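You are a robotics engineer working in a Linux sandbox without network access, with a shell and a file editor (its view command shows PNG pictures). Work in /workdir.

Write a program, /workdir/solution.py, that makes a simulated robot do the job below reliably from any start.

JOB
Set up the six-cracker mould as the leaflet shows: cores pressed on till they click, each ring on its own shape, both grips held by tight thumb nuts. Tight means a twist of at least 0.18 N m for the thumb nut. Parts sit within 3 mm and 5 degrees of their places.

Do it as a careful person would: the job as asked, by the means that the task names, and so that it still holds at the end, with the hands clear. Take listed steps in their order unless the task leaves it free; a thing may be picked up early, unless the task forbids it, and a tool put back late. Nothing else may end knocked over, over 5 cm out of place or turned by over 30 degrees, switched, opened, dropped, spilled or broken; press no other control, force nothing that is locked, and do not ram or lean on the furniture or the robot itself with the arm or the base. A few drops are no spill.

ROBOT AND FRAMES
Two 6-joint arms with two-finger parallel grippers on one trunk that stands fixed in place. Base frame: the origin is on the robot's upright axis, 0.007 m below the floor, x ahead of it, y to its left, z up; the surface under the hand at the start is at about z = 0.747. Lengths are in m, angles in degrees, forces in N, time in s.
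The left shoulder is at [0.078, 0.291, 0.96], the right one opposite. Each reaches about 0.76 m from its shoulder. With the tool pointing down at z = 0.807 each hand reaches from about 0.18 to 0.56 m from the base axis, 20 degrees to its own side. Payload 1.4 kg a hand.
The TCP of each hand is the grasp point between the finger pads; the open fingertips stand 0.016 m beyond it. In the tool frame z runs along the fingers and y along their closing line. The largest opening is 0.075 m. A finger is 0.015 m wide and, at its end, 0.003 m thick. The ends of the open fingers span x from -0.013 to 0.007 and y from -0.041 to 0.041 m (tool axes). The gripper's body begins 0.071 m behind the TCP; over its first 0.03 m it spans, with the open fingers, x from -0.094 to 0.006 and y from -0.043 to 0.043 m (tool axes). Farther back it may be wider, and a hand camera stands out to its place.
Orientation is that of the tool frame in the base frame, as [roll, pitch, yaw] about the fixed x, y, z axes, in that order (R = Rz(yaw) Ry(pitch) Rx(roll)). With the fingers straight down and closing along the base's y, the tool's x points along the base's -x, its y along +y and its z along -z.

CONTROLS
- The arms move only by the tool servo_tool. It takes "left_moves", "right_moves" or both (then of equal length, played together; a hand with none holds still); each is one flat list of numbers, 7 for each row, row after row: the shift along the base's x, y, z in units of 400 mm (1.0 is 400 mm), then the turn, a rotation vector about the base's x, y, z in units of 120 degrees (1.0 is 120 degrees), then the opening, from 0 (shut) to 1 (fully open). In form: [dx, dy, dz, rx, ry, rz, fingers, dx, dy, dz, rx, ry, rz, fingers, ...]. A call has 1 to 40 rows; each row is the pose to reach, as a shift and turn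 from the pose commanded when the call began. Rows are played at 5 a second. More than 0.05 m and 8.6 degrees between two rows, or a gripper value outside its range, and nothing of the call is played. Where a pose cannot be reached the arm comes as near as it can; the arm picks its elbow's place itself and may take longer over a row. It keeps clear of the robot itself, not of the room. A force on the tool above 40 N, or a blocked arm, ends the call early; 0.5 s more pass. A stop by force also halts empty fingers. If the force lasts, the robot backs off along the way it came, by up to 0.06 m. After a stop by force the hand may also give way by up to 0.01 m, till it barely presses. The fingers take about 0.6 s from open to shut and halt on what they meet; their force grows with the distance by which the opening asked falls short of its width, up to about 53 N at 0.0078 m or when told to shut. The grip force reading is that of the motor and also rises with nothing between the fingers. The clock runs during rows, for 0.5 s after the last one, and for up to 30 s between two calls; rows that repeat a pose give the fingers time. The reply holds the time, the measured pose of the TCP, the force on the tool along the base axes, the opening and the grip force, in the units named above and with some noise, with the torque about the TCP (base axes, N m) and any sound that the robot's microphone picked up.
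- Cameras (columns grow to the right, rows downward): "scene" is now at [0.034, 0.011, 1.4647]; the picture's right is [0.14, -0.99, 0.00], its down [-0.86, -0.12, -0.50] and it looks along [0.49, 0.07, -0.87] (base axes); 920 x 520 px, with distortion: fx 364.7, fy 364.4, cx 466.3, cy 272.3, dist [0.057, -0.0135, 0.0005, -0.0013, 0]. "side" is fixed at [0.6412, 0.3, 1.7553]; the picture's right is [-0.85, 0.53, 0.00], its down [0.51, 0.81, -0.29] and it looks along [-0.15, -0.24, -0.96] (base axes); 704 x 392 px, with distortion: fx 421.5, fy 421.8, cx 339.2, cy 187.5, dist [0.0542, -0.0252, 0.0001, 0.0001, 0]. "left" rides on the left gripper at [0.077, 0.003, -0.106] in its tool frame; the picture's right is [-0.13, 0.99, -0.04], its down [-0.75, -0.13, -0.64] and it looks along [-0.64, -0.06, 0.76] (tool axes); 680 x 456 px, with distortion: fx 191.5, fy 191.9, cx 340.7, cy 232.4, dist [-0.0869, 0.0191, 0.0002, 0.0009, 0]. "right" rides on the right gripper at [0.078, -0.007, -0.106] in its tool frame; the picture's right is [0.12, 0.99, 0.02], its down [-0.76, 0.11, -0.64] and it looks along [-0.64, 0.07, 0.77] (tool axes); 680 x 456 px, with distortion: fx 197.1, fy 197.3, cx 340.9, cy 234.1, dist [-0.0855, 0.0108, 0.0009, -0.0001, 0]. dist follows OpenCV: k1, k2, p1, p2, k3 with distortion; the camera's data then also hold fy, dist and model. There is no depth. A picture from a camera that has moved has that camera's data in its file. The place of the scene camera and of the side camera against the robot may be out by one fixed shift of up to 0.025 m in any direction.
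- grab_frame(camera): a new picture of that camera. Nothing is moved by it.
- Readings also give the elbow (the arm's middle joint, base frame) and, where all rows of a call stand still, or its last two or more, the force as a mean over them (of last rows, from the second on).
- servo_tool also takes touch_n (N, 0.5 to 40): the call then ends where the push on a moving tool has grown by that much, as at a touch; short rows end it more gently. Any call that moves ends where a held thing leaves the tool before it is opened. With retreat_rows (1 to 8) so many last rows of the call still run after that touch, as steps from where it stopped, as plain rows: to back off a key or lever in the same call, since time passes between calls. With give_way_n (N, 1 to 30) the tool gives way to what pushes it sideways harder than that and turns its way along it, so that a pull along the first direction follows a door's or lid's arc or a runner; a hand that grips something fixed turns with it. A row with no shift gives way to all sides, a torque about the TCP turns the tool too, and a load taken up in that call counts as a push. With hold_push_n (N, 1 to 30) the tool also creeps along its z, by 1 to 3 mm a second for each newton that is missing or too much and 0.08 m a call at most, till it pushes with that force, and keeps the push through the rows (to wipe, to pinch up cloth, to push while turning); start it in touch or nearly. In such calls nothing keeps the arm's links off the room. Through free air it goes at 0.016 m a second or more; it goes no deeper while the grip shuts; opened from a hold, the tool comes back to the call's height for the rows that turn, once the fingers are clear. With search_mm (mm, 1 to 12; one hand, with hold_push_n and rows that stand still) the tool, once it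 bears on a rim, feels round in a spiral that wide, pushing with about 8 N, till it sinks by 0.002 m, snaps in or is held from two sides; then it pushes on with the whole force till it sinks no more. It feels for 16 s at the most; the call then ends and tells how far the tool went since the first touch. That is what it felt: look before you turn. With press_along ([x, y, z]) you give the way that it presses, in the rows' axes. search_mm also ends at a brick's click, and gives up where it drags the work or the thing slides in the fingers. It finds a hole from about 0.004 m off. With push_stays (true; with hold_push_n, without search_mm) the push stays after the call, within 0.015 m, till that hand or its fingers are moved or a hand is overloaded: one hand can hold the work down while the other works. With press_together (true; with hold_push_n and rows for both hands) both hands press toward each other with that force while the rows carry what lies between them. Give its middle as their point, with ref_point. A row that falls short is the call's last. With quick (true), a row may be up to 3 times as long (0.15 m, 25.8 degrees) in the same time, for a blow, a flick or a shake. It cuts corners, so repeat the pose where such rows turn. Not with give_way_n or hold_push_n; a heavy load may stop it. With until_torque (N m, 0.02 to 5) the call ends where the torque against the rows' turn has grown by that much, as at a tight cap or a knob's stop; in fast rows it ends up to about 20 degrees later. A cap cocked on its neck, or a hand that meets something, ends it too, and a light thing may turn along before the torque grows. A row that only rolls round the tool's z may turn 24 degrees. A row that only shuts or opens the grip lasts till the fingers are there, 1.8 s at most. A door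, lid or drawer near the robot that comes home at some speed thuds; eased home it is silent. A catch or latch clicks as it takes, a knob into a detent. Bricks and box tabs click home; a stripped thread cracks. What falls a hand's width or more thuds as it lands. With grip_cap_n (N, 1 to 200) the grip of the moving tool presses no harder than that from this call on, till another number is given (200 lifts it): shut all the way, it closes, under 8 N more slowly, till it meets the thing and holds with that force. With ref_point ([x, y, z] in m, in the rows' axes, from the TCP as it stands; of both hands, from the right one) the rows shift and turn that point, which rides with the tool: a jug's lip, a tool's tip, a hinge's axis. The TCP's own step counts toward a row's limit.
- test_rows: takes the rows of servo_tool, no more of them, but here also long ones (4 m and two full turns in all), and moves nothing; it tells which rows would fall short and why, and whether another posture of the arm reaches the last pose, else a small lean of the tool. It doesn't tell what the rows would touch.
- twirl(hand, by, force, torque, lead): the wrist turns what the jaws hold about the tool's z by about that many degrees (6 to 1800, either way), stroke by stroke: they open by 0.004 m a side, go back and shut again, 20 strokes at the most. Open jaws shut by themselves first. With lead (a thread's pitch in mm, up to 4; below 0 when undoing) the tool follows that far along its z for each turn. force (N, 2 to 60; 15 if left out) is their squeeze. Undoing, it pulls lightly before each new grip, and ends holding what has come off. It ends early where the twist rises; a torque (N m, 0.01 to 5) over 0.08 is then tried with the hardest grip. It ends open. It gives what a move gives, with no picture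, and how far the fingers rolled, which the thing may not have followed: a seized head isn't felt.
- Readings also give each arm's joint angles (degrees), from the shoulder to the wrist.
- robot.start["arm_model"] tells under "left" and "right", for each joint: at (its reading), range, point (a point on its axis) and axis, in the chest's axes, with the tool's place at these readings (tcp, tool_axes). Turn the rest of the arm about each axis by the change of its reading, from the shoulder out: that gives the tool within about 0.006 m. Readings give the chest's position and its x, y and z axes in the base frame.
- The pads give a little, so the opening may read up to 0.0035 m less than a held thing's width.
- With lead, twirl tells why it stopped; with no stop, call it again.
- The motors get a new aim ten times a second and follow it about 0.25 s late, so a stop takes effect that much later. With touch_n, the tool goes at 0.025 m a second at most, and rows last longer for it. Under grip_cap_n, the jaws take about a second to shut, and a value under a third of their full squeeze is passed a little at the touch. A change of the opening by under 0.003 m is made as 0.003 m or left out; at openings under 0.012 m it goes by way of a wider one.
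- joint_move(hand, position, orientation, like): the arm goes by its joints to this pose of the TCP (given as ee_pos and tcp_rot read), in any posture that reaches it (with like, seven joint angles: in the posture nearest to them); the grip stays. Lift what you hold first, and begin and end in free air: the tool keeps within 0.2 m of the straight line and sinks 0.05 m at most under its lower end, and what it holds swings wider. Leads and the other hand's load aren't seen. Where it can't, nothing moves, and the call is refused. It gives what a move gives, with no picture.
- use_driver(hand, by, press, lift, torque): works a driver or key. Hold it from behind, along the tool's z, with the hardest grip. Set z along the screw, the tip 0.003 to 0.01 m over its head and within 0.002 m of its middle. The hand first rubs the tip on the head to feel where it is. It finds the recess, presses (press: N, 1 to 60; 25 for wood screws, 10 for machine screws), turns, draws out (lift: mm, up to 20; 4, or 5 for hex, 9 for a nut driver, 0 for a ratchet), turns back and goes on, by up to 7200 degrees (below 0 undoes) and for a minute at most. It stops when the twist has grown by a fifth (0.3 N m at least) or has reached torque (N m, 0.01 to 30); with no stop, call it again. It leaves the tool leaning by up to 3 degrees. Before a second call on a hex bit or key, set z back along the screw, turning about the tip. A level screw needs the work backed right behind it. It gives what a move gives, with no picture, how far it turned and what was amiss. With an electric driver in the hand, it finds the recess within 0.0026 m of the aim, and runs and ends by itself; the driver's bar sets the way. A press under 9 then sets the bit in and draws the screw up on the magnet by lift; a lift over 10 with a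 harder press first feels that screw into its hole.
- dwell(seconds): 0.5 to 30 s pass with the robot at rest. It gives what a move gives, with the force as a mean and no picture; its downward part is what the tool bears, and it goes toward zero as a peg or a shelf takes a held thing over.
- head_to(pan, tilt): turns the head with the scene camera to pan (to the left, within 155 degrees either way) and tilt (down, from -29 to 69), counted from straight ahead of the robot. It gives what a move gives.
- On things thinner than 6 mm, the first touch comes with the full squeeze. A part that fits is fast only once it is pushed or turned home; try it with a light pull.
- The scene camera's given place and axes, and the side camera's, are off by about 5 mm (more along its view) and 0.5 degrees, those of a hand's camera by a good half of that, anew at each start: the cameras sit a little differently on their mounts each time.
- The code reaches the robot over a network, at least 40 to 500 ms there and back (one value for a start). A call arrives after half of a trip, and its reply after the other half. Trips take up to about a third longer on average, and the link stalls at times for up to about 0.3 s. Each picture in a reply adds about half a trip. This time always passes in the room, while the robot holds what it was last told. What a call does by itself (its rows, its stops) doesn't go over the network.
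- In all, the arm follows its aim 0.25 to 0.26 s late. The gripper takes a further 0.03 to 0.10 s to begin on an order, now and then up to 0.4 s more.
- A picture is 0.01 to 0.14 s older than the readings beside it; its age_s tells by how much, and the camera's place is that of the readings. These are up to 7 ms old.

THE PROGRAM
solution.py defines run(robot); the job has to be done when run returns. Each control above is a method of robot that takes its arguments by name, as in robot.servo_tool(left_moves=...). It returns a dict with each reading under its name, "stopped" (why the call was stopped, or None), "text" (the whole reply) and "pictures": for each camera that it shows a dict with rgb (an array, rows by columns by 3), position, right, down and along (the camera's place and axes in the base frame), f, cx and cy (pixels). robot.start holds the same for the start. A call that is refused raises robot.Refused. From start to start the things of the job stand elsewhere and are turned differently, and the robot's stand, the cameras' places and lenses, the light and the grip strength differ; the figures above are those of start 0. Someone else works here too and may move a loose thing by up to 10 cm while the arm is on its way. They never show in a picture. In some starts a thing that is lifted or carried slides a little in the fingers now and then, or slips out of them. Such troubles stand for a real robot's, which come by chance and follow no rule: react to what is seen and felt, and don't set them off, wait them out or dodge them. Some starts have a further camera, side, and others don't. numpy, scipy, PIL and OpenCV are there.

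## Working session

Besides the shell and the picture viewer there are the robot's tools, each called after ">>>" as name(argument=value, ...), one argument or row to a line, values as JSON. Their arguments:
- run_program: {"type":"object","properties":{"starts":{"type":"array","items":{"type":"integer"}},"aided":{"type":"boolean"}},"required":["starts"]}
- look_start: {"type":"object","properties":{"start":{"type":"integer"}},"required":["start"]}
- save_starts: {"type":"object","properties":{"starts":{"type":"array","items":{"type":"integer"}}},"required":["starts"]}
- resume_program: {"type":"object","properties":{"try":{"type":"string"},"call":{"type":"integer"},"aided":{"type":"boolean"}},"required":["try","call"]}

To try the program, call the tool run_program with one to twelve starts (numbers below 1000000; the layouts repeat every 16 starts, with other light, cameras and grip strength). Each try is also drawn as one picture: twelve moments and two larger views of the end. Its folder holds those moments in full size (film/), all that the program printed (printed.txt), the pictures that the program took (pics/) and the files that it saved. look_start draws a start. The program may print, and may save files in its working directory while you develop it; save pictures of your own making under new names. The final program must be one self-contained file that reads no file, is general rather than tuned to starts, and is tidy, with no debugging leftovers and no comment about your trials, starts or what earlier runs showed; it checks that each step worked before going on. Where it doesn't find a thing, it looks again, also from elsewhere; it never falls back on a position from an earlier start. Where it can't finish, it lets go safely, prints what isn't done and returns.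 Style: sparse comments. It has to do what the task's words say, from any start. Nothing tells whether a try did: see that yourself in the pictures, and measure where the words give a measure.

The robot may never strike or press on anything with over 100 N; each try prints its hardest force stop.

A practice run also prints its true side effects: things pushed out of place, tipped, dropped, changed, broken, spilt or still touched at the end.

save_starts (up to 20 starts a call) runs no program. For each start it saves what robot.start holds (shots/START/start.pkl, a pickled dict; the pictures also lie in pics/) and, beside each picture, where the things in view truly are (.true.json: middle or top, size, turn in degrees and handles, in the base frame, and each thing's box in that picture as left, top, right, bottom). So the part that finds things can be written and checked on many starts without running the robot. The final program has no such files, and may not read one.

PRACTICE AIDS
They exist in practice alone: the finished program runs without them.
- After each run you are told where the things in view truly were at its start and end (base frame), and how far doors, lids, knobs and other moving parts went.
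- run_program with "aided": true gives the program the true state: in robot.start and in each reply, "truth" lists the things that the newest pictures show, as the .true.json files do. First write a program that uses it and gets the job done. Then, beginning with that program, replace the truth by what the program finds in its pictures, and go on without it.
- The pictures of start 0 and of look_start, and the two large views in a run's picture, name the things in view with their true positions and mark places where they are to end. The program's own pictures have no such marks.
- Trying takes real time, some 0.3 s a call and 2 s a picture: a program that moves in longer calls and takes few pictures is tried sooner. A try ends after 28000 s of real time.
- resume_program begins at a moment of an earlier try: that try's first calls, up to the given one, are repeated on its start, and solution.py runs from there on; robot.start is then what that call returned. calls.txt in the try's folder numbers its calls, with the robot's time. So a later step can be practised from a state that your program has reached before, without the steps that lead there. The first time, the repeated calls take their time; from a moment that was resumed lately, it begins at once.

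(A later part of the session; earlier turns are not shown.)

```bash
cd /workdir && cat dev/src/f_bench.py dev/src/j_job.py
```

```text
# ---------------------------------------------------------------- what lies where

MAP_CELL, MAP_SIZE = 0.0015, 700
FAINT, CLEAR = 0.3, 0.56  # merits of a fit
MOST_SEARCHES = 7


class Bench:
    """The plate, the board under it and the loose parts, as last seen."""

    def __init__(self, plate, k):
        self.plate, self.k, self.parts, self.phantoms = plate, k, [], []
        self.board, self.board_half = plate @ pose(k * np.array([-0.1, 0, PLATE_FOOT])), k * np.array([0.185, 0.275])
        self.home, self.strip, self.steps, self.search_afield = self.board, 0.0, leaflet_steps(k), False
        self.lost, self.searches, self.backdrop = None, 0, None
        self.corner, self.clutter = self.board[:3, 3] - MAP_CELL * MAP_SIZE / 2, None

    @property
    def seats(self):
        return [seat for step in self.steps for seat in step]

    @property
    def loose(self):
        return [part for part in self.parts if part.seat is None]

    @property
    def complete(self):
        return len(self.parts) == sum(COUNTS.values())

    @property
    def table(self):
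        return self.board[2, 3] - self.k * BOARD_THICKNESS

    @property
    def drawn(self):
        return -(inv(self.home) @ self.board)[0, 3]

    def move_board(self, T):
        for part in self.loose:
            if norm((T - self.board)[:3, 3]) > 0.006 and self.inset(part.middle) > 0:
                part.T, part.verified = T @ inv(self.board) @ part.T, False
        self.board = T

    def move_plate(self, T):
        """Over more than a nudge, the board goes along with the plate."""
        before, self.plate = self.plate, pose([*T[:2, 3], self.plate[2, 3]], rot_z(yaw_of(T)))
        if norm((self.plate - before)[:3, 3]) > 0.015:
            self.lost = None
            self.move_board(self.plate @ inv(before) @ self.board)
        for seat in self.seats:
            if seat.part:
                seat.part.T = self.plate @ seat.place

    def inset(self, X):
        """How far inside the board's edge these points are."""
        return (self.board_half - abs(apply(inv(self.board), X)[..., :2])).min(-1)

    def over_plate(self, X, margin=0.0):
        return (abs(apply(inv(self.plate), X)[..., :2]) < self.k * np.array([0.085, 0.16]) + margin).all(-1)

    def on_brink(self, point, may_roll=False):
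        """Whether a thing here lies on the strip of table before the board, at its near edge, or may roll there."""
        return apply(inv(self.board), point)[0] + self.board_half[0] < (0.045 if may_roll else 0.008)

    def on_top(self, point):
        """Whether a point is over the board or the table, and not over the plate or the floor."""
        over_table = apply(inv(self.home), point)[0] > -self.board_half[0] - self.strip
        return not self.over_plate(point) and (self.inset(point) > -0.005 or over_table)

    def level(self, X):
        return np.where(self.inset(X) < 0, self.table, self.board[2, 3])

    def board_corners(self, margin=0.0):
        return apply(self.board, [(*(self.board_half + margin) * s, 0) for s in ((1, 1), (-1, 1), (-1, -1), (1, -1))])

    def solids(self, but=None):
        return [(plate_shape(self.k), self.plate)] + [(p.shape, p.T) for p in self.parts if p is not but]

    def landmarks(self):
        """What shows where the plate is: its bare pads, and the rings and grips that sit on it."""
        rings, grips = self.steps[1:3]
        shape = [pad for pad, seat in zip(pad_tops(self.k), rings) if not seat.done]
        return shape + [seat.part.body.filled(seat.place[:3, 3]) for seat in rings + grips if seat.done]

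    def fit_plate(self, view, sigma, reaches, start=None):
        others = [(p.shape, p.T) for p in self.parts if not (p.seat and p.seat.done) or p.seat.small]
        fit = Fit([view], self.landmarks(), self.plate if start is None else start, sigma, others, reaches)
        snap(view, [(self.landmarks(), fit.T)], f'plate {fit.count} {fit.found:.2f}')  # dev
        return fit

    def track_plate(self, view):
        """Finds the plate again near where it was."""
        poses = [self.plate @ pose(R=rot_z(a)) for a in rad(np.arange(-12, 13, 2))]
        start = search([view], self.landmarks(), poses, 0.04)[0][1]
        fit = self.fit_plate(view, [0.01, 0.01, 1e-5, 1e-5, 1e-5, 0.05], (3, 2, 2), start)
        if fit.merit < 0.25:
            fit = find_plate(view, self.plate[2, 3], self.k, 0.15)
        if not fit:
            raise Trouble("the plate is not to be seen")
        note('plate', mm(difference(fit.T, self.plate)), round(fit.merit, 2))  # dev
        self.move_plate(fit.T)

    def learn_colours(self, views):
        """Sets a camera's white by the grey plate, and its other colours by the things found so far."""
        def pixels(X):
            return np.vstack([v.sample(v.rgb, v.project(X))[v.sees(v.project(X))] for v in views])

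        def field(xs, ys, z):
            return pixels(apply(self.plate, self.k * np.array(list(itertools.product(xs, ys, [z])))))

        def hue(rgb):
            return np.median(chroma(rgb, palette.white), 0)

        palette = views[0].palette
        grey = field(np.linspace(-0.07, 0.07, 9), (-0.12, -0.039, 0.039, 0.12), PLATE_TOP)
        palette.white = np.median((grey + 1) / (grey.mean(1, keepdims=True) + 1), 0).astype(np.float32)
        wood = chroma(field(np.linspace(-0.26, -0.095, 35), np.linspace(-0.22, 0.22, 70), PLATE_FOOT), palette.white)
        board = np.median(wood, 0)
        wood = wood[wood[:, 1] > 0.5 * board[1]]
        grip = np.median(wood[wood[:, 0] > np.percentile(wood[:, 0], 92)], 0)
        around = field(np.linspace(-0.35, 0.2, 40), np.linspace(-0.35, 0.35, 40), PLATE_FOOT)
        table = hue(around[chroma(around, palette.white).sum(1) < -0.35])
        palette.colours.update(board=np.array([0.85 * board, 1.15 * board]),
                               table=np.array([0.8 * table, 1.3 * table]),
                               yellow=np.array(COLOURS["yellow"]),
                               brown=np.maximum(grip, board + [0.15, -0.15]) + [(0, 0), (0.25, 0.05)])
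        for colour in ("brown", *SIDES):
            rgb = [np.zeros((0, 3))]
            for view, part in itertools.product(views, [p for p in self.parts if p.body.colour == colour]):
                X, out, _ = outline(view, part.shape, part.T, self.solids(part))
                X = X - 0.004 * out / norm(out, axis=1, keepdims=True)
                at = view.project(apply(part.T, X if part.body.wall else np.vstack([X, X / 2])))
                rgb.append(view.sample(view.rgb, at)[view.sees(at)])
            rgb = np.vstack(rgb)
            if len(rgb) > 30:
                purity = chroma(rgb, palette.white) @ (np.mean(COLOURS[colour], 0) - np.mean(COLOURS["board"], 0))
                rgb = rgb[purity > np.percentile(purity, 30 if colour in SIDES else 10)]
                shades = [hue(third) for third in np.array_split(rgb[np.argsort(rgb.sum(1))], 3)]
                pads = [field((x - 0.012, x + 0.012), (y - 0.012, y + 0.012), 0)
                        for c, x, y in PAD_PLACES if c == colour]
                shades = shades + [hue(np.vstack(pads))] if pads else [1.2 * shades[0]] + shades
                palette.colours[colour] = np.array(shades)
        brass = board + (0.0, 0.6) * (palette.colours["yellow"][-2] - board) - (0.04, 0)
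        palette.colours["yellow"] = np.vstack([palette.colours["yellow"], brass])
        palette.update()
        for view in views:
            view.repaint()

    def find_board(self, view):
        """Finds where the table shows behind the plate, before it, and to both sides alike."""
        bounds = []
        for axis, signs, start, span in ((0, [1], 0.05, (-0.24, 0.24)), (0, [-1], 0.18, (-0.24, 0.24)),
                                         (1, [1, -1], 0.2, (-0.22, 0.06))):
            steps = np.arange(start, start + 0.22, 0.002)
            grid = np.full((len(steps), 80, 3), self.k * PLATE_FOOT)
            grid[..., axis], grid[..., 1 - axis] = steps[:, None] * np.resize(signs, 80), np.linspace(*span, 80)
            at = view.project(apply(self.plate, grid))
            table = (view.sample(view.likeness("table"), at) * view.sees(at)).sum(1) / (view.sees(at).sum(1) + 1)
            bounds.append(steps[table > 0.5 * table.max()][[0, -1]])
        (far, _), (near, edge), (side, _) = bounds
        self.board = self.plate @ pose([(far - near) / 2, 0, self.k * PLATE_FOOT])
        self.board_half = np.array([(far + near) / 2, side])
        self.fit_board(view, 0.03, 0.0003)
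        self.home, self.strip = self.board, edge - near + 0.005

    def fit_board(self, view, size_sigma=1e-5, side_sigma=0.003):
        """Fits the board's rectangle to where it borders on the table."""
        view.maps["wood"] = 1 - view.likeness("table")
        T, half = self.board, self.board_half
        for reach in (9, 6, 3, 2):
            shape = [Prism("wood", 4, 2 * half[0], -self.k * BOARD_THICKNESS, 0, length=2 * half[1])]
            X, at, across = find_edges(view, outline(view, shape, T, self.solids()), T, reach)

            def misses(d):
                moved = apply(T @ pose([*d[:2], 0], rot_z(d[2])), X * [*(1 + d[3:] / half), 1])
                edges = ((view.project(moved) - at) * across).sum(1)
                return np.r_[edges, d[:3] / [0.03, side_sigma, 0.03], d[3:] / size_sigma]

            d = least_squares(misses, np.zeros(5), loss="soft_l1", f_scale=0.3, x_scale="jac").x
            T, half = T @ pose([*d[:2], 0], rot_z(d[2])), half + d[3:]
        self.move_board(T)
        self.board_half = half

    def resting(self, view, part, pixel, R):
        """The pose of a part that rests, turned by R, with its middle at this pixel."""
        height = part.half_height if abs(R[2, 2]) > 0.5 else part.half_width
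        beyond = -self.inset(view.on_level(pixel, self.board[2, 3] + height)[0]) / part.half_width
        beyond += 0.8 * (part.kind == "core" and beyond > 0)
        drop = self.k * BOARD_THICKNESS * np.interp(beyond, (0, 0.9, 1.2), (0, 0.5, 1))
        return pose(view.on_level(pixel, self.board[2, 3] + height - drop)[0], R)

    def may_tilt(self, part, T):
        """A part lies flat unless it is on the plate or astride the board's edge."""
        inset = self.inset(T[:3, 3])
        if part.kind in SIDES:
            astride = -0.045 < inset < 0.018
        else:
            astride = inset < 0.005 and self.inset(apply(T, part.body.points)).max() > -0.005
        return bool(astride or part.guesses or self.over_plate(T[:3, 3]))

    def rest_sigma(self, part, T, views):
        tilted = self.may_tilt(part, T)
        height, tilt = (0.0025 if len(views) > 1 else 0.0004) + 0.0012 * tilted, 0.2 if tilted else 0.003
        return [0.01, 0.01, height, tilt, tilt, 0.5]

    def match(self, views, part, pixel, radius):
        """The best fit of a part near this pixel of the first view. A nut seldom rests on its rim."""
        others, height_known = self.solids(part), part.verified and (part.inspected or self.over_plate(part.middle))
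        poses = [pose(part.middle, R) if height_known else self.resting(views[0], part, pixel, R)
                 for R in part.attitudes()]
        close = views[0].pixel_size(poses[0][:3, 3]) < 0.0015
        leaning = close and part.kind == "nut" and not part.inspected and self.may_tilt(part, poses[0])
        if leaning:
            poses += [poses[0] @ pose(R=rot(tilt * heading(a)))
                      for tilt in rad([20, 40]) for a in rad(np.arange(0, 360, 30))]
        found, fits, reaches = search(views, part.shape, poses, radius, others), [], (4, 3, 2) if close else (2, 2)
        for lying in (False, True):
            for score, T in [f for f in found if (abs(f[1][2, 2]) < 0.5) == lying][:3 if leaning else 1]:
                if score > (0.12 if part.verified else 0.2):
                    fits.append(Fit(views, part.shape, T, self.rest_sigma(part, T, views), others, reaches))
        for fit in fits if close and part.kind == "core" else []:  # in the shade it is nearly as brown as the board
            edges = np.mean([crispness(view, outline(view, part.shape, fit.T, others, 1.5), fit.T) for view in views])
            fit.merit = max(fit.merit, (fit.merit + edges) / 2 - 0.1)
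        return max(fits, key=lambda f: f.merit - 0.15 * (part.kind == "nut" and abs(f.T[2, 2]) < 0.5), default=None)

    def match_stray(self, views, part, radius):
        """The best fit of a part that has fallen. Against the grey plate a core shows by its edges alone."""
        others, poses = self.solids(part), [part.T] if part.inspected else part.guesses
        if part.kind == "core":
            fits = []
            for score, T in search(views, part.shape, poses, radius if part.inspected else 0.016, others, faint=True):
                aslant, buried = 0.1 < abs(T[2, 2]) < 0.9, self.over_plate(T[:3, 3]) and (T - self.plate)[2, 3] < -0.006
                fits.append(SimpleNamespace(merit=score - 0.23 - 0.03 * aslant - buried, T=T))
        else:
            fits = [Fit(views, part.shape, T, self.rest_sigma(part, T, views), others, (8, 6, 4, 3, 2))
                    for _, T in search(views, part.shape, poses, radius if part.inspected else 0.011, others)[:8]]
        return max(fits, key=lambda fit: fit.merit)

    def align(self, view, point):
        """Shifts the parts round a point together to where this camera sees them, then fits each."""
        near = [part for part in self.loose if norm(part.middle - point) < part.body.radius + 0.085]
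        near = [part for part in near if not part.guesses]
        shifts = disc(0.012, 0.0015)
        scores = -5 * norm(shifts, axis=1)
        for part in near:
            scores += contrast(view, outline(view, part.shape, part.T, self.solids(part), 4), part.T, shifts, 2.5)[0]
        note('  align', len(near), mm(shifts[scores.argmax()]))  # dev
        for part in near:
            part.T = shifted(part.T, shifts[scores.argmax()])
        for part in near:
            if part.inspected:
                fit = Fit([view], part.shape, part.T, [0.002, 0.002, 1e-4, 1e-3, 1e-3, 0.1], self.solids(part), (3, 2))
                part.T = fit.T if fit.merit > 0.55 else part.T

    def plausible(self, view, part, T, others):
        """Whether a part could lie here, apart from the others, and would then mostly show."""
        point = T[:3, 3]
        if not self.on_top(point) or any(norm(point - other.T[:3, 3]) <= 1.6 * part.half_width for other in others):
            return False
        return 2 * len(outline(view, part.shape, T, self.solids())[0]) > len(outline(view, part.shape, T)[0])

    def detect(self, view, kind, margin):
        """Fits of this kind of part to all that the known things leave unexplained."""
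        part, fits = Part(kind, self.k, None), []
        free = view.cover(self.board_corners(margin), 0) & (view.blind == 0)
        free &= view.likeness(part.body.colour) > (0.7 if kind == "core" else 0.5)
        for shape, T in self.solids():
< truncated lines 270-313 >
...AR + 0.1 * (self.doubts(part.middle) > 1)
                if self.missing(kind) and (clear or likely and fit.merit > least + 0.15 * part.failures):
                    self.parts.append(part)
                    self.parts[-1].merit = fit.merit  # dev

    def find_stray(self, view):
        """The lost part, which may lie anyhow: whatever of its colour has turned up since the backdrop was taken."""
        part = Part(self.lost, self.k, None, self.searches)
        change = cv2.blur(np.log((view.rgb + 8) / (self.backdrop + 8)), (3, 3))
        fresh = (norm(change - np.median(change, (0, 1)), axis=2) > 0.12) & (view.likeness(part.body.colour) > 0.5)
        for other in self.parts:
            if other.kind == part.kind:
                fresh &= ~view.cover(other.points, 1)
        labels = cv2.connectedComponents(cv2.dilate(fresh.astype(np.uint8), np.ones((3, 3))))[1] * fresh
        ground = apply(self.plate, plate_shape(self.k)[0].points) if part.small else self.board_corners(0.02)
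        areas = np.bincount(labels[view.cover(ground, 0)], minlength=2)
        if areas[1:].max() < 20:
            return None
        view, blob = copy.copy(view), labels == 1 + areas[1:].argmax()
        view.maps = {part.body.colour: blob.astype(np.float32)}
        middle = view.on_level(np.argwhere(blob).mean(0)[::-1], self.plate[2, 3] + 0.01)[0]
        found = search([view], part.shape, [pose(middle, R) for R in part.tumbles()], 0.4 * part.body.radius)[:50]
        part.T, part.inspected = found[0][1], False
        floors = (-0.021, -0.006, 0) if part.kind == "core" else np.arange(-0.021, 0.02, 0.009)
        for (_, T), floor in itertools.product(found, floors):
            height = self.plate[2, 3] + floor - (part.bulk @ T[2, :3]).min()
            place = view.on_level(view.project(middle if part.small else T[:3, 3]), height)[0]
            if floor > -0.015 or not self.over_plate(place, -0.005):
                part.guesses.append(pose(place, T[:3, :3]))
        note('stray', part, mm(part.middle), 'area', blob.sum(), 'score %.2f' % found[0][0])  # dev
        return part if found[0][0] > 0.45 else None

    def dismiss(self, part):
        self.parts.remove(part)
        self.phantoms.append(part.middle)

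    def weed(self, view):
        """Dismisses what the head took for a part, if it does not show in this picture from near by."""
        for part in self.loose:
            near = norm(part.middle - view.eye) < 0.3 and view.sees(view.project(part.points)).all()
            if near and not (part.verified or part.guesses):
                fit = self.match([view], part, view.project(part.middle), 0.015)
                if not fit or fit.merit < FAINT:
                    note('  weeded', part, mm(part.middle), fit and fit.merit)  # dev
                    self.dismiss(part)

    def survey(self, view):
        """Finds the loose parts anew. What a hand has seen from near by stands unless this picture tells otherwise."""
        self.parts = [part for part in self.parts if not part.guesses]
        before = [part for part in self.loose if view.sees(view.project(part.points)).mean() > 0.5]
        self.parts = [part for part in self.parts if part not in before]
        stray = self.lost and self.searches < MOST_SEARCHES and self.missing(self.lost) and self.find_stray(view)
        if stray:
            self.parts.append(stray)
            self.searches += 1
        else:
            self.lost, self.searches, self.backdrop = None, 0, view.rgb
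        self.add_missing(view, 0.05, expected=before)
        if self.search_afield:
            self.add_missing(view, 0.16, 0.45)
        found = self.loose
        pairs = [(old, new) for old in before for new in found if old.kind == new.kind and new is not stray]
        for old, new in sorted(pairs, key=lambda pair: norm(pair[0].middle - pair[1].middle)):
            if old in before and new in found and norm(old.middle - new.middle) < 0.013:
                before.remove(old)
                found.remove(new)
                self.parts[self.parts.index(new)] = old
                old.inspected &= not old.lying
                if not old.verified or not old.inspected:
                    old.T = new.T
        before.sort(key=lambda p: -min([1] + [norm(p.middle - new.middle) for new in found if new.kind == p.kind]))
        for old in before:
            old.disturb()
            if self.missing(old.kind):
                self.parts.append(old)

    def map_clutter(self, view):
        """What is not bare table counts as low beside the board, and as tall where it is large and behind it."""
        X = np.dstack([np.moveaxis(np.indices((MAP_SIZE, MAP_SIZE)), 0, -1) * MAP_CELL + self.corner[:2],
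                       np.full((MAP_SIZE, MAP_SIZE), self.table)])
        known = view.cover(self.board_corners(0.004), 1)
        for shape, T in self.solids():
            known |= view.mask(apply(T, shape[0].points), 3)
        taken = (view.sample(np.maximum(view.likeness("table"), known), view.project(X)) < 0.5).astype(np.uint8)
        depth = apply(inv(self.board), X)[..., 0] / self.board_half[0]
        remote = self.inset(X) < -0.035
        for part in self.loose:
            remote &= norm((X - part.middle)[..., :2], axis=-1) > part.body.radius + np.where(depth > 1, 0.065, 0.025)
        low = (cv2.morphologyEx(taken, cv2.MORPH_OPEN, np.ones((5, 5))) > 0) & (depth > -1)
        tall = (cv2.morphologyEx(taken, cv2.MORPH_OPEN, np.ones((25, 25))) > 0) & (depth > 0.7)
        trunk = (abs(X) < TRUNK_CORNER).all(-1)
        self.clutter = self.table + np.select([tall, trunk, low, remote & (depth > -1)], [0.3, 0.09, 0.045, 0.025])

    def relief(self, but=None):
        """The height of the highest thing over each cell of the map."""
        bodies = [self.board_corners()] + [part.points for part in self.parts if part is not but]
        bodies += [apply(self.plate, prism.points) for prism in plate_shape(self.k) + plate_fittings(self.k)]
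        heights = np.zeros((MAP_SIZE, MAP_SIZE))
        for X in sorted(bodies, key=lambda X: X[:, 2].max()):
            hull = cv2.convexHull(((X - self.corner)[:, 1::-1] / MAP_CELL).round().astype(np.int32))
            cv2.fillConvexPoly(heights, hull, round(X[:, 2].max(), 3))
        return np.maximum(heights, self.clutter)


# ---------------------------------------------------------------- the job

EASY_REACH, LONGEST_DRAW = {"core": 0.595, "nut": 0.56, **dict.fromkeys(SIDES, 0.63)}, 0.135
MOST_SETBACKS, MOST_ROUNDS = 10, 40
FAILURES = (Trouble, ValueError, IndexError, ZeroDivisionError, cv2.error)  # an empty picture ends in these


class Job(Worker):
    """Decides what to do next."""

    busy = None

    def wanted_draw(self):
        """How far the board has to be drawn up to bring the seats and the rings within easy reach."""
        bench = self.bench
        places = [(seat.kind, apply(bench.plate, seat.place[:3, 3])) for seat in bench.seats if seat.small]
        places += [(part.kind, part.middle) for part in bench.loose if part.kind in SIDES]
        for draw in np.arange(0, LONGEST_DRAW, 0.005):
            if all(min(arm.distance(X - draw * bench.plate[:3, 0]) for arm in self.hands) < EASY_REACH[kind]
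                   for kind, X in places):
                return draw
        return LONGEST_DRAW

    def deliver(self, part, seats, shunned=None):
        """Brings a part into one of the seats by as many moves as that needs; with no seats, just out of the way."""
        self.busy = part
        for _ in range(5):
            if not part.inspected:
                self.inspect(part)
            planner = Planner(self.bench, self.hands, part, shunned)
            level = part.upright and not (part.leaning or part.guesses or self.bench.over_plate(part.middle))
            move = planner.to_seat(seats) if level else NO_MOVE
            if move.cost > 3:
                detour = planner.to_spot(seats)
                move = cheapest([move, detour._replace(cost=detour.cost + 1.5)])
            note('MOVE', self.robot.n, part.kind, mm(part.middle), 'tilt %.0f' % deg(tilt_of(part.T)), 'cost %.1f' % move.cost, move.cost < np.inf and (move.arm.name, int(round(deg(move.lean))), int(deg(azimuth_of(move.pick))), str(move.seat), mm(move.place[:3, 3]).tolist(), int(deg(azimuth_of(move.place))), int(180 - deg(tilt_of(move.place)))))  # dev
            if move.cost == np.inf:
                return False
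            self.take(move)
            if move.seat:
                self.put_in(move)
                return True
            self.set_down(move.arm, move.place)
            if not seats:
                return True
        raise Trouble(f"a {part} does not get to its place")

    def make_room(self, part):
        """Moves one of a part's neighbours away from it; tells whether there was one that could be moved."""
        gaps = {other: other.distance(part.middle) for other in self.bench.loose if other is not part}
        neighbours = [other for other in sorted(gaps, key=gaps.get) if gaps[other] < part.half_width + 0.04]
        return any(self.deliver(other, [], part) for other in neighbours)

    def beyond_reach(self, part):
        return part.kind in SIDES and all(
            arm.distance(part.middle) > 0.6 and arm.spare(grasps(part, part.T, LEANS)).max() < rad(3)
            for arm in self.hands)

    def draw_board(self, draw):
        """Secures a part that might fall off the table or stay behind; once there is none, draws the board up."""
        bench = self.bench
        parts = [part for part in bench.loose if bench.on_brink(part.middle, part.lying)]
        ahead = [part for part in parts if bench.inset(part.middle) < 0]
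        parts = [part for part in parts if part in ahead or part.failures < 3]
        parts.sort(key=lambda part: (part.failures, bench.inset(part.middle)))
        if any(self.deliver(part, []) for part in parts) or any(map(self.make_room, parts)):
            return
        if ahead:
            raise Trouble(f"a {ahead[0]} lies in the board's way")
        astride = [part for part in bench.loose if -part.half_width < bench.inset(part.middle) < 0.003]
        if not any(self.rake(part) for part in astride if part.failures < 3 and self.beyond_reach(part)):
            self.slide_board(bench.drawn - draw)

    def free(self, part):
        """Does something about a part that cannot be taken as it lies; tells whether there was anything to do."""
        arm, self.busy = self.nearest_hand(part.middle), part
        if self.beyond_reach(part):
            return self.rake(part)
        if part.verified:
            return self.make_room(part) or part.kind in SIDES and self.rake(part) or self.drag(part)
        self.locate(part, [self.look_at(arm, part.middle, height=0.08)], 0.025)
        return True

    def advance(self, step):
        """Does one thing towards a step of the leaflet."""
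        bench = self.bench
        for seat in step:
            if seat.part and not seat.finished:
                self.busy = seat.part
                return self.tighten(seat) if seat.kind == "nut" else self.press_again(seat)
        seats = [seat for seat in step if not seat.part]
        fallen = [part for part in bench.loose if part.guesses]
        parts = fallen or [part for part in bench.loose if any(seat.kind == part.kind for seat in seats)]
        parts.sort(key=lambda p: (p.failures, not bench.on_brink(p.middle, p.lying), p.lying,
                                  self.nearest_hand(p.middle).distance(p.middle)))
        delivered = any(self.deliver(part, [seat for seat in seats if seat.kind == part.kind]) for part in parts)
        if delivered or any(map(self.free, parts)):
            return None
        bench.phantoms = []
        self.sweep()
        raise Trouble(f"no part for the {seats[0]} can be had")

    def attempt(self, action, *arguments):
        """Tries an action and tells whether it worked; after a failure the hands are brought clear."""
        self.busy = None
        try:
            action(*arguments)
        except (*FAILURES, self.robot.Refused) as trouble:
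            note('TROUBLE', self.robot.n, trouble, [f.name for f in _tb.extract_tb(trouble.__traceback__)][1:])  # dev
            self.setbacks += 1
            if self.busy:
                self.busy.failures += 1
                self.busy.disturb()
            for part in [arm.held for arm in self.arms] + [self.busy]:
                if part and not part.seat:
                    self.bench.lost = self.bench.lost or part.kind
            if self.setbacks > MOST_SETBACKS:
                raise
            print(f"Trying again: {trouble}")
            self.attempt(self.recover)
            return False
        return True

    def insist(self, action):
        while not self.attempt(action):
            continue
        self.setbacks = 0

    def work(self, until, action, argument):
        """Looks the bench over and does one more thing, until the goal is met."""
        for _ in range(MOST_ROUNDS):
            if until():
                return
            self.attempt(self.survey)
            save(self, ' '.join(str(int(sum(s.done for s in st))) for st in self.bench.steps))  # dev
            if self.attempt(action, argument):
                self.setbacks = 0
        raise Trouble("the work makes no headway")

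    def put_back(self):
        self.survey()
        if self.bench.drawn > 0.025:
            self.slide_board(self.bench.drawn + 0.005)
            self.survey()
        note('drawn at end', mm(self.bench.drawn))  # dev
        if self.bench.drawn > 0.035:
            raise Trouble("the board is not back in its place")

    def prepare(self):
        self.insist(self.get_bearings)
        self.attempt(self.survey)

    def assemble(self):
        bench, draw = self.bench, self.wanted_draw()
        note('k %.3f draw %.3f' % (bench.k, draw), 'board', mm(bench.board_half), 'strip', mm(bench.strip))  # dev
        if bench.drawn > 0.02: draw = 0  # dev
        if len(self.hands) > 1:
            self.work(lambda: bench.drawn > draw - 0.028, self.draw_board, draw)
        for step in bench.steps:
            if bench.steps.index(step) < self.skip: continue  # dev
            self.work(lambda: all(seat.finished for seat in step), self.advance, step)
        self.insist(self.put_back)

    def withdraw(self):
        for action in [self.recover, self.put_back] * bool(self.bench) + [self.recover, self.overview]:
            with contextlib.suppress(*FAILURES, self.robot.Refused):
                action()


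def run(robot):
    job = Job(robot)
    try:
        job.prepare()
        job.assemble()
    except (*FAILURES, robot.Refused) as trouble:
        print(f"Stopping: {trouble}")
        job.withdraw()
    undone = [str(seat) for seat in (job.bench.seats if job.bench else sum(leaflet_steps(1), [])) if not seat.done]
    print("Not done: " + ", ".join(undone) if undone else "The mould is set up.")
```

```bash
cd /workdir && sed -n 268,316p dev/src/f_bench.py; for s in 197 202 199; do echo "== $s"; grep -n -A14 -E "^DROP [0-9]+ (green|pink|yellow)" runs/056_start$s/notes.txt | cut -c1-200; done
```

```text
        free &= view.likeness(part.body.colour) > (0.7 if kind == "core" else 0.5)
        for shape, T in self.solids():
            free &= ~view.cover(apply(T, shape[0].points), 1)
        for grain in (6, 3, 3, 3):
            known = len(fits)
            solid = free.astype(np.uint8)
            if kind == "nut":  # its top may gleam white
                solid = cv2.morphologyEx(solid, cv2.MORPH_CLOSE, np.ones((7, 7), np.uint8))
            if not part.body.wall:
                solid = cv2.morphologyEx(solid, cv2.MORPH_OPEN, np.ones((grain, grain), np.uint8))
            for left, top, width, height, area in cv2.connectedComponentsWithStats(solid)[2][1:]:
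                pixel = (left + (width - 1) / 2, top + (height - 1) / 2)
                size = view.pixel_size(view.on_level(pixel, self.board[2, 3])[0])
                if area * size ** 2 < 0.2 * part.body.radius * part.half_width:
                    continue
                radius = min(abs(size * max(width, height) / 2 - part.body.radius) + 0.008, 0.07)
                fit = self.match([view], part, pixel, radius)
                if fit and fit.merit > FAINT and self.plausible(view, part, fit.T, fits + self.parts):
                    fits.append(fit)
                    free &= ~view.mask(apply(fit.T, part.body.points), 1)
                else:
                    free[top:top + height, left:left + width] &= width * height > 2500
            if len(fits) == known and grain == 3:
                break
        return fits

    def missing(self, kind):
        return COUNTS[kind] - sum(part.kind == kind for part in self.parts)

    def vain_looks(self, point):
        return sum(norm(point - place) < 0.015 for place in self.phantoms)

    def doubts(self, point):
        """What speaks against a part being here: a hand has not found it, or it would be off the board, or far off."""
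        inset = self.inset(point)
        return self.vain_looks(point) + int(inset < 0) + 2 * int(inset < -0.01 and not self.on_brink(point))

    def add_missing(self, view, margin, least=FAINT, expected=()):
        """Much looks faintly like a small part, so at first only a clear, an expected or a likely one is believed."""
        for kind in COUNTS:
            fits = self.detect(view, kind, margin) if self.missing(kind) else []
            for fit in sorted(fits, key=lambda f: 0.1 * self.doubts(f.T[:3, 3]) * (f.merit < CLEAR) - f.merit):
                part = Part(kind, self.k, fit.T, self.vain_looks(fit.T[:3, 3]))
                likely = self.search_afield or not part.small or kind == "nut" and self.doubts(part.middle) < 2
                likely |= any(old.kind == kind and old.distance(part.middle) < 0.004 for old in expected)
                clear = fit.merit > CLEAR + 0.1 * (self.doubts(part.middle) > 1)
                if self.missing(kind) and (clear or likely and fit.merit > least + 0.15 * part.failures):
                    self.parts.append(part)
                    self.parts[-1].merit = fit.merit  # dev
== 197
282:DROP 518 green [604. 147. 782.] on plate [39.3 93.1  6.2] tilt 9
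283-plate [0.  0.  0.  0.  0.  0.5] 0.89
284-stray green ring [603.7 142.4 785.8] area 501 score 0.69
285-STATE 520 6 0 0 0
286-  align 0 [0. 0. 0.]
287-  locate green [ 1.2  4.  -0.7] tilt 9 merit 0.58
288-MOVE 524 green [604.9 146.3 785.1] tilt 9 cost inf False
289-RAKE 524 green ring [604.9 146.3 785.1] cost -4.9 ('right', [[528.1, 57.7, 812.8], [512.3, 39.6, 812.8]], 49, np.float64(50.0), np.float64(35.0))
290-  align 2 [-1.5 -1.5  0. ]
291-  locate grip [ 0.1  0.3 -0.1] tilt 0 merit 0.94
292-  locate grip [ 0.7  1.6 -1. ] tilt 0 merit 0.77
293-  landed [-3.2 -0.7  1.8] opening 56.3
294-  held [ 0.4 -0.   0.9] [-0.  -0.5  0. ] merit 0.69 gap -0.9
295-  borne [11.9 12.6 25.9] [0.4, 0.3, 6.2]
296-  swept [17.7 18.7 25.6] [8.8, 7.7, 0.5]
== 202
376:DROP 681 pink [548.  15. 794.] on plate [-2.4 92.7 18.5] tilt 90
377-plate [ 0.1 -0.1 -0.   0.   0.  -0. ] 0.78
378-stray pink ring [558.7  15.2 785.5] area 347 score 0.80
379-audit 682 MISSED pink [0.548, 0.015, 0.794] t90; EXTRA pink [0.559 0.015 0.785]
380-STATE 683 6 5 0 0
381-  align 0 [0. 0. 0.]
382-  locate pink [-12.3   0.5  10.2] tilt 90 merit 0.82
383-MOVE 687 pink [546.4  15.7 795.7] tilt 90 cost 5.3 ('left', 30, -84, 'None', [581.8, 132.4, 787.7], 30, 29)
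384-  align 1 [-1.5 -1.5  0. ]
385-  locate pink [-1.  -3.2  0.1] tilt 91 merit 0.82
386-  locate pink [ 0.  -0.8 -0.7] tilt 91 merit 0.57
387-  landed [-0.8  0.3  0.2] opening 32.3
388-  held [-0.5  0.1  0.4] [ 0.1 -0.6 -0.1] merit 0.50 gap -1.6
389-  held [-0.2  0.1  0.2] [ 0.1 -0.3 -0. ] merit 0.67 gap -1.7
390-  set down [0.5 0.2 1.6] tilt 91
== 199
267:DROP 499 yellow [766.  10. 745.] on plate [206.2 -42.3 -21.6] tilt 0
268-plate [-0.   0.   0.   0.  -0.   0.3] 0.88
269-audit 500 MISSED yellow [0.766, 0.01, 0.745] t0; EXTRA yellow [0.636 0.064 0.827]
270-STATE 501 6 4 0 0
271-MOVE 501 green [ 678.7 -223.7  754.4] tilt 1 cost 3.6 ('right', 40, 12, 'None', [436.6, -187.2, 764.2], -59, 40)
272-  align 1 [1.5 1.5 0. ]
273-  locate green [ 0.6  0.3 -0.6] tilt 0 merit 0.87
274-  locate green [ 0.7  0.2 -0.7] tilt 1 merit 0.77
275-  landed [-0.7 -0.8  2.4] opening 72.9
276-  held [-0.2  0.1  0.9] [-0.1  0.5  0.1] merit 0.86 gap -1.2
277-  held [-0.3  0.  -0.2] [ 0.   1.3 -0.1] merit 0.94 gap -1.2
278-  set down [ 0.3 -0.1  0.6] tilt 2
279-MOVE 516 green [ 439.4 -191.2  754.4] tilt 0 cost 1.3 ('left', 35, -59, 'far left green ring', [588.8, 118.4, 779.8], -84, 35)
280-  align 3 [ 0.  -1.5  0. ]
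281-  locate green [-0.2  0.6  0.5] tilt 0 merit 0.92
```

```bash
cd /workdir && cat dev/src/c_parts.py | sed -n 95,238p; cat dev/x1.py
```

```text
    def attitudes(self):
        """The ways in which it may rest, as far as is known."""
        if self.inspected and self.leaning:
            return [self.T[:3, :3]]
        if not self.inspected:
            return [np.eye(3)] + [rot_z(a) @ rot_y(np.pi / 2) for a in rad(np.arange(0, 180, 15))]
        if not self.small:
            return [rot_z(a) for a in rad(np.arange(0, SYMMETRY.get(self.kind, 1), 5 if self.kind == "grip" else 10))]
        if self.lying:
            return [rot_z(angle_of(self.T[:, 2]) + a) @ rot_y(np.pi / 2) for a in rad(np.arange(-45, 46, 15))]
        return [rot_x(0 if self.upright else np.pi)] + [self.T[:3, :3]] * int(abs(self.T[2, 2]) < 0.98)

    def tumbles(self):
        """The ways in which it may have come to rest on other things."""
        slopes, step = ((72, 90), 15) if self.kind == "core" else ((15, 32, 55, 90), 30)
        tilts = [(0, 0), *itertools.product(rad(slopes), rad(np.arange(0, 360, step)))]
        yaws = rad(np.arange(0, SYMMETRY.get(self.kind, 1), 7.5 if self.kind == "grip" else 15))
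        return [rot_z(yaw) @ rot(tilt * heading(way)) for tilt, way in tilts for yaw in yaws]

    def disturb(self):
        """It may have been touched, so how it lies is in doubt again."""
        self.inspected = not (self.small or self.guesses)

    def settle(self, level):
        """It has been left on a surface, where it rocks onto its nearest face."""
        if self.lying:
            R, height = rot_z(angle_of(self.T[:, 2])) @ rot_y(np.pi / 2), self.half_width
        else:
            R, height = rot_z(yaw_of(self.T)), self.half_height
        self.T, self.inspected, self.guesses = pose([*self.middle[:2], level + height], R), not self.small, []

    def __str__(self):
        return self.kind + " ring" * (self.kind in SIDES)


class Seat:
    """Where a part goes on the plate. At entry above that it meets its pin, pad or stud; at clear it passes all."""

    def __init__(self, kind, k, place, entry, clear):
        self.kind, self.place, self.entry, self.clear = kind, pose(k * np.array(place)), k * entry, k * clear
        self.part, self.done = None, False
        self.small = kind in SMALL
        self.sunk = 0.55 * self.entry if self.small else 0.0026
        steps = 0.0012 * np.array([0, 0, 0, 1, -1, 0, 2, -2, 3, -3])
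        self.tries = 0.6 * np.r_[0, steps, steps] if kind == "nut" else steps

    @property
    def finished(self):
        """Whether there is nothing more to do here: the part is home, or it is in and has been tried often enough."""
        return self.done or self.part is not None and self.part.failures > 3

    def vacate(self):
        self.part.seat, self.part.inspected = None, not self.small
        self.part, self.done = None, False

    def hand_for(self, plate, T, hold):
        """The hand pose near T at which a part, held so, is in this seat."""
        goal = plate @ self.place
        off = inv(goal) @ T @ hold
        if tilt_of(off) > rad(14):
            raise Trouble(f"a {self.kind} has turned in the fingers")
        yaw = wrap(yaw_of(off), rad(SYMMETRY[self.kind])) if self.kind in SYMMETRY else 0
        turn = np.cross(off[:3, 2], UP) - UP * yaw
        R = rot(goal[:3, :3] @ turn) @ T[:3, :3]
        return pose(goal[:3, 3] - R @ hold[:3, 3], R)

    def __str__(self):
        x, y = np.sign(self.place[:2, 3]).astype(int)
        return f"{['', 'far ', 'near '][x]}{['middle', 'left', 'right'][y]} {self.kind}{' ring' * (self.kind in SIDES)}"


def leaflet_steps(k):
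    return [[Seat("core", k, (x, y, 0.013), 0.0098, 0.010) for _, x, y in PAD_PLACES],
            [Seat(colour, k, (x, y, 0.003), 0.007, 0.033) for colour, x, y in PAD_PLACES],
            [Seat("grip", k, (0, y, 0.003), 0.031, 0.032) for y in (STUD_Y, -STUD_Y)],
            [Seat("nut", k, (0, y, 0.0258), 0.0064, 0.007) for y in (STUD_Y, -STUD_Y)]]


def darkest_spot(view, T, spots, inner, outer):
    """The spot at which circles of the inner radii are darkest against those of the outer ones, and by what share."""
    def light(radii):
        circles = np.vstack([r * heading(rad(np.arange(0, 360, 20))) for r in radii])
        return np.log(view.sample(view.rgb, view.project(apply(T, spots[:, None] + circles)))[..., 1] + 5)

    hole, rim = light(inner), light(outer)
    depth = np.minimum(rim, np.percentile(rim, 30, axis=1, keepdims=True)).mean(1) - hole.mean(1)
    return spots[depth.argmax()], 1 - np.exp(-depth.max())


def squareness(view, part):
    """How squarely a camera looks at the nearer end of a part."""
    eye = apply(inv(part.T), view.eye)
    return (abs(eye[2]) - part.half_height) / norm(eye)


def is_reversed(view, part):
    """Whether a part's ends are the other way round than thought. A nut's bore shows farther out at its collar."""
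    end, r = np.sign(apply(inv(part.T), view.eye)[2]), part.half_width
    if part.kind == "nut":
        spots = end * np.arange(0.003, 0.011, 0.0004)[:, None] * UP
        mouth = darkest_spot(view, part.T @ pose(part.body.centre), spots, (0.001, 0.002), (0.0055,))[0]
        measure = abs(mouth[2]) / (0.52 * r)
    else:
        spots = disc(0.003, 0.0007, [end * part.half_height])
        measure = darkest_spot(view, part.T, spots, (0.1 * r, 0.22 * r), (0.65 * r,))[1] / 0.25
    note('  hole', part, 'tilt %.0f cos %.2f measure %.2f' % (deg(tilt_of(part.T)), squareness(view, part), measure))  # dev
    return (measure > 1) == (end > 0)


def find_bore(view, nut, T):
    """A nut's pose, shifted across the line of sight to where its bore shows."""
    spot, darkness = darkest_spot(view, T, disc(0.006, 0.0005, [nut.half_height]), (0.001, 0.002), (0.0055,))
    spots = apply(T, disc(0.005, 0.0003) + spot)
    light = view.sample(view.rgb, view.project(spots))[:, 1]
    dark, bright = np.percentile(light, (10, 65))
    sight = np.average(spots, 0, np.clip(0.7 - (light - dark) / (bright - dark + 1), 1e-6, 0.4)) - view.eye
    mouth = apply(T, nut.half_height * UP) - view.eye
    return shifted(T, sight * norm(mouth) / norm(sight) - mouth), darkness


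def find_plate(view, z, k, slack, others=()):
    """Pose of the plate from any two of its pads, or None. slack: how wrong the camera's pose may be, up to 1."""
    shape, spots = pad_tops(k), {}
    for colour in SIDES:
        centres, areas = view.blobs(colour, 25)
        places = view.on_level(centres, z) if len(centres) else np.zeros((0, 3))
        spots[colour] = [p for p, a in zip(places, areas) if 0.1 < a * (view.pixel_size(p) / 0.04) ** 2 < 4]
    guesses = []
    for (c1, *p1), (c2, *p2) in itertools.combinations(PAD_PLACES, 2):
        model = k * np.array([p1 + [0], p2 + [0]])
        for a, b in itertools.product(spots[c1], spots[c2]):
            stretch = norm(b - a) / norm(model[1] - model[0])
            R = rot_z(angle_of(b - a) - angle_of(model[1] - model[0]))
            if abs(stretch - 1) < 0.1 + 0.25 * slack and R[0, 0] > 0:
                origin = (a + b) / 2 - stretch * R @ model.mean(0)
                pads = [(c, origin + stretch * k * R @ [x, y, 0]) for c, x, y in PAD_PLACES]
                support = sum(max([0] + [1 - norm(p - s) / 0.025 for s in spots[c]]) for c, p in pads)
                guesses.append((support, pose(view.eye + (origin - view.eye) / stretch, R)))
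    sigma = [0.05, 0.05, 0.05, 0.08 * slack, 0.08 * slack, 0.2]
    reaches = (10, 7, 5, 3, 2) if slack > 0.5 else (5, 3, 2)
    guesses.sort(key=lambda guess: -guess[0])
    fits = [Fit([view], shape, T, sigma, others, reaches) for support, T in guesses[:3] if support > 2.4]
    best = max(fits, key=lambda f: f.share, default=None)
    return best if best and best.share > 0.35 else None
# drop cases of a run: cases(run_no) -> (run, state, overview n, kind, truth centre, tilt, looks)
from q7 import *
import st
def cases(no):
    for d in sorted(glob.glob(f'runs/0{no}_*')):
        run=f'{no}_'+d.split('start')[1];L={n:(name,k,r) for n,name,k,r in pickles(d+'/log.pkl')}
        for l in open(d+'/notes.txt'):
            if l.startswith('STATE'): s=int(l.split()[1])
            if l.startswith('DROP'):
                n,kind=int(l.split()[1]),l.split()[2];c=np.array(re.search(r'\[(.*?)\]',l)[1].split(),float)/1e3
                looks=[k for k in L if k>n and L[k][0]=='grab_frame'][:2]
                yield run,L,s,n,kind,c,int(l.split()[-1]),looks
def head_view(job,L,run,n):
    p=getpic(run,n)
    class R:
        Refused=Exception
        def grab_frame(s,camera): return {'pictures':{'scene':p}}
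    m=max(k for k in L if k<n and 'left_ee_pos' in L[k][2])
    for a in job.arms: a.held=None;a.read(L[m][2])
    job.robot=R();job.park=lambda a:None
    return job.overview()
def crop(v,c,h,S=200,items=(),label=''):
    u=v.project(c);x0,y0=int(u[0])-h,int(u[1])-h;k=S/(2*h)
    im=np.pad(v.rgb[...,::-1].astype(np.uint8),((600,600),(600,600),(0,0)))[y0+600:y0+2*h+600,x0+600:x0+2*h+600];im=cv2.resize(im,(S,S),interpolation=cv2.INTER_CUBIC)
    for (shape,T),col in zip(items,[(255,255,0),(255,0,255),(0,0,255)]):
        for w in (v.project(apply(T,outline(v,shape,T,gap=2.0)[0]))-[x0,y0]+.5)*k-.5: cv2.circle(im,tuple((w*16).astype(int)),8,col,-1,cv2.LINE_AA,4)
    cv2.putText(im,label,(3,14),0,0.45,(0,255,0),1,cv2.LINE_AA);return im
def sheet(ims,cols):
    while len(ims)%cols: ims.append(np.zeros_like(ims[0]))
    cv2.imwrite('/workdir/dev/t.png',np.vstack([np.hstack(ims[j:j+cols]) for j in range(0,len(ims),cols)]))
if __name__=='__main__':
    ims=[]
    for run,L,s,n,kind,c,tilt,looks in cases(sys.argv[1]):
        if f'{run[3:]}:{n}' not in sys.argv[2:]: continue
        job=state(run,s)
        for m in looks:
            a,v=hand_view(job,L,run,m);r=Part(kind,1,None).body.radius
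            ims.append(crop(v,c,int((r*1.1+0.025)/v.pixel_size(c)),220,label=f'{run[3:]}:{n} {kind} {tilt}'))
    sheet(ims,6)
```

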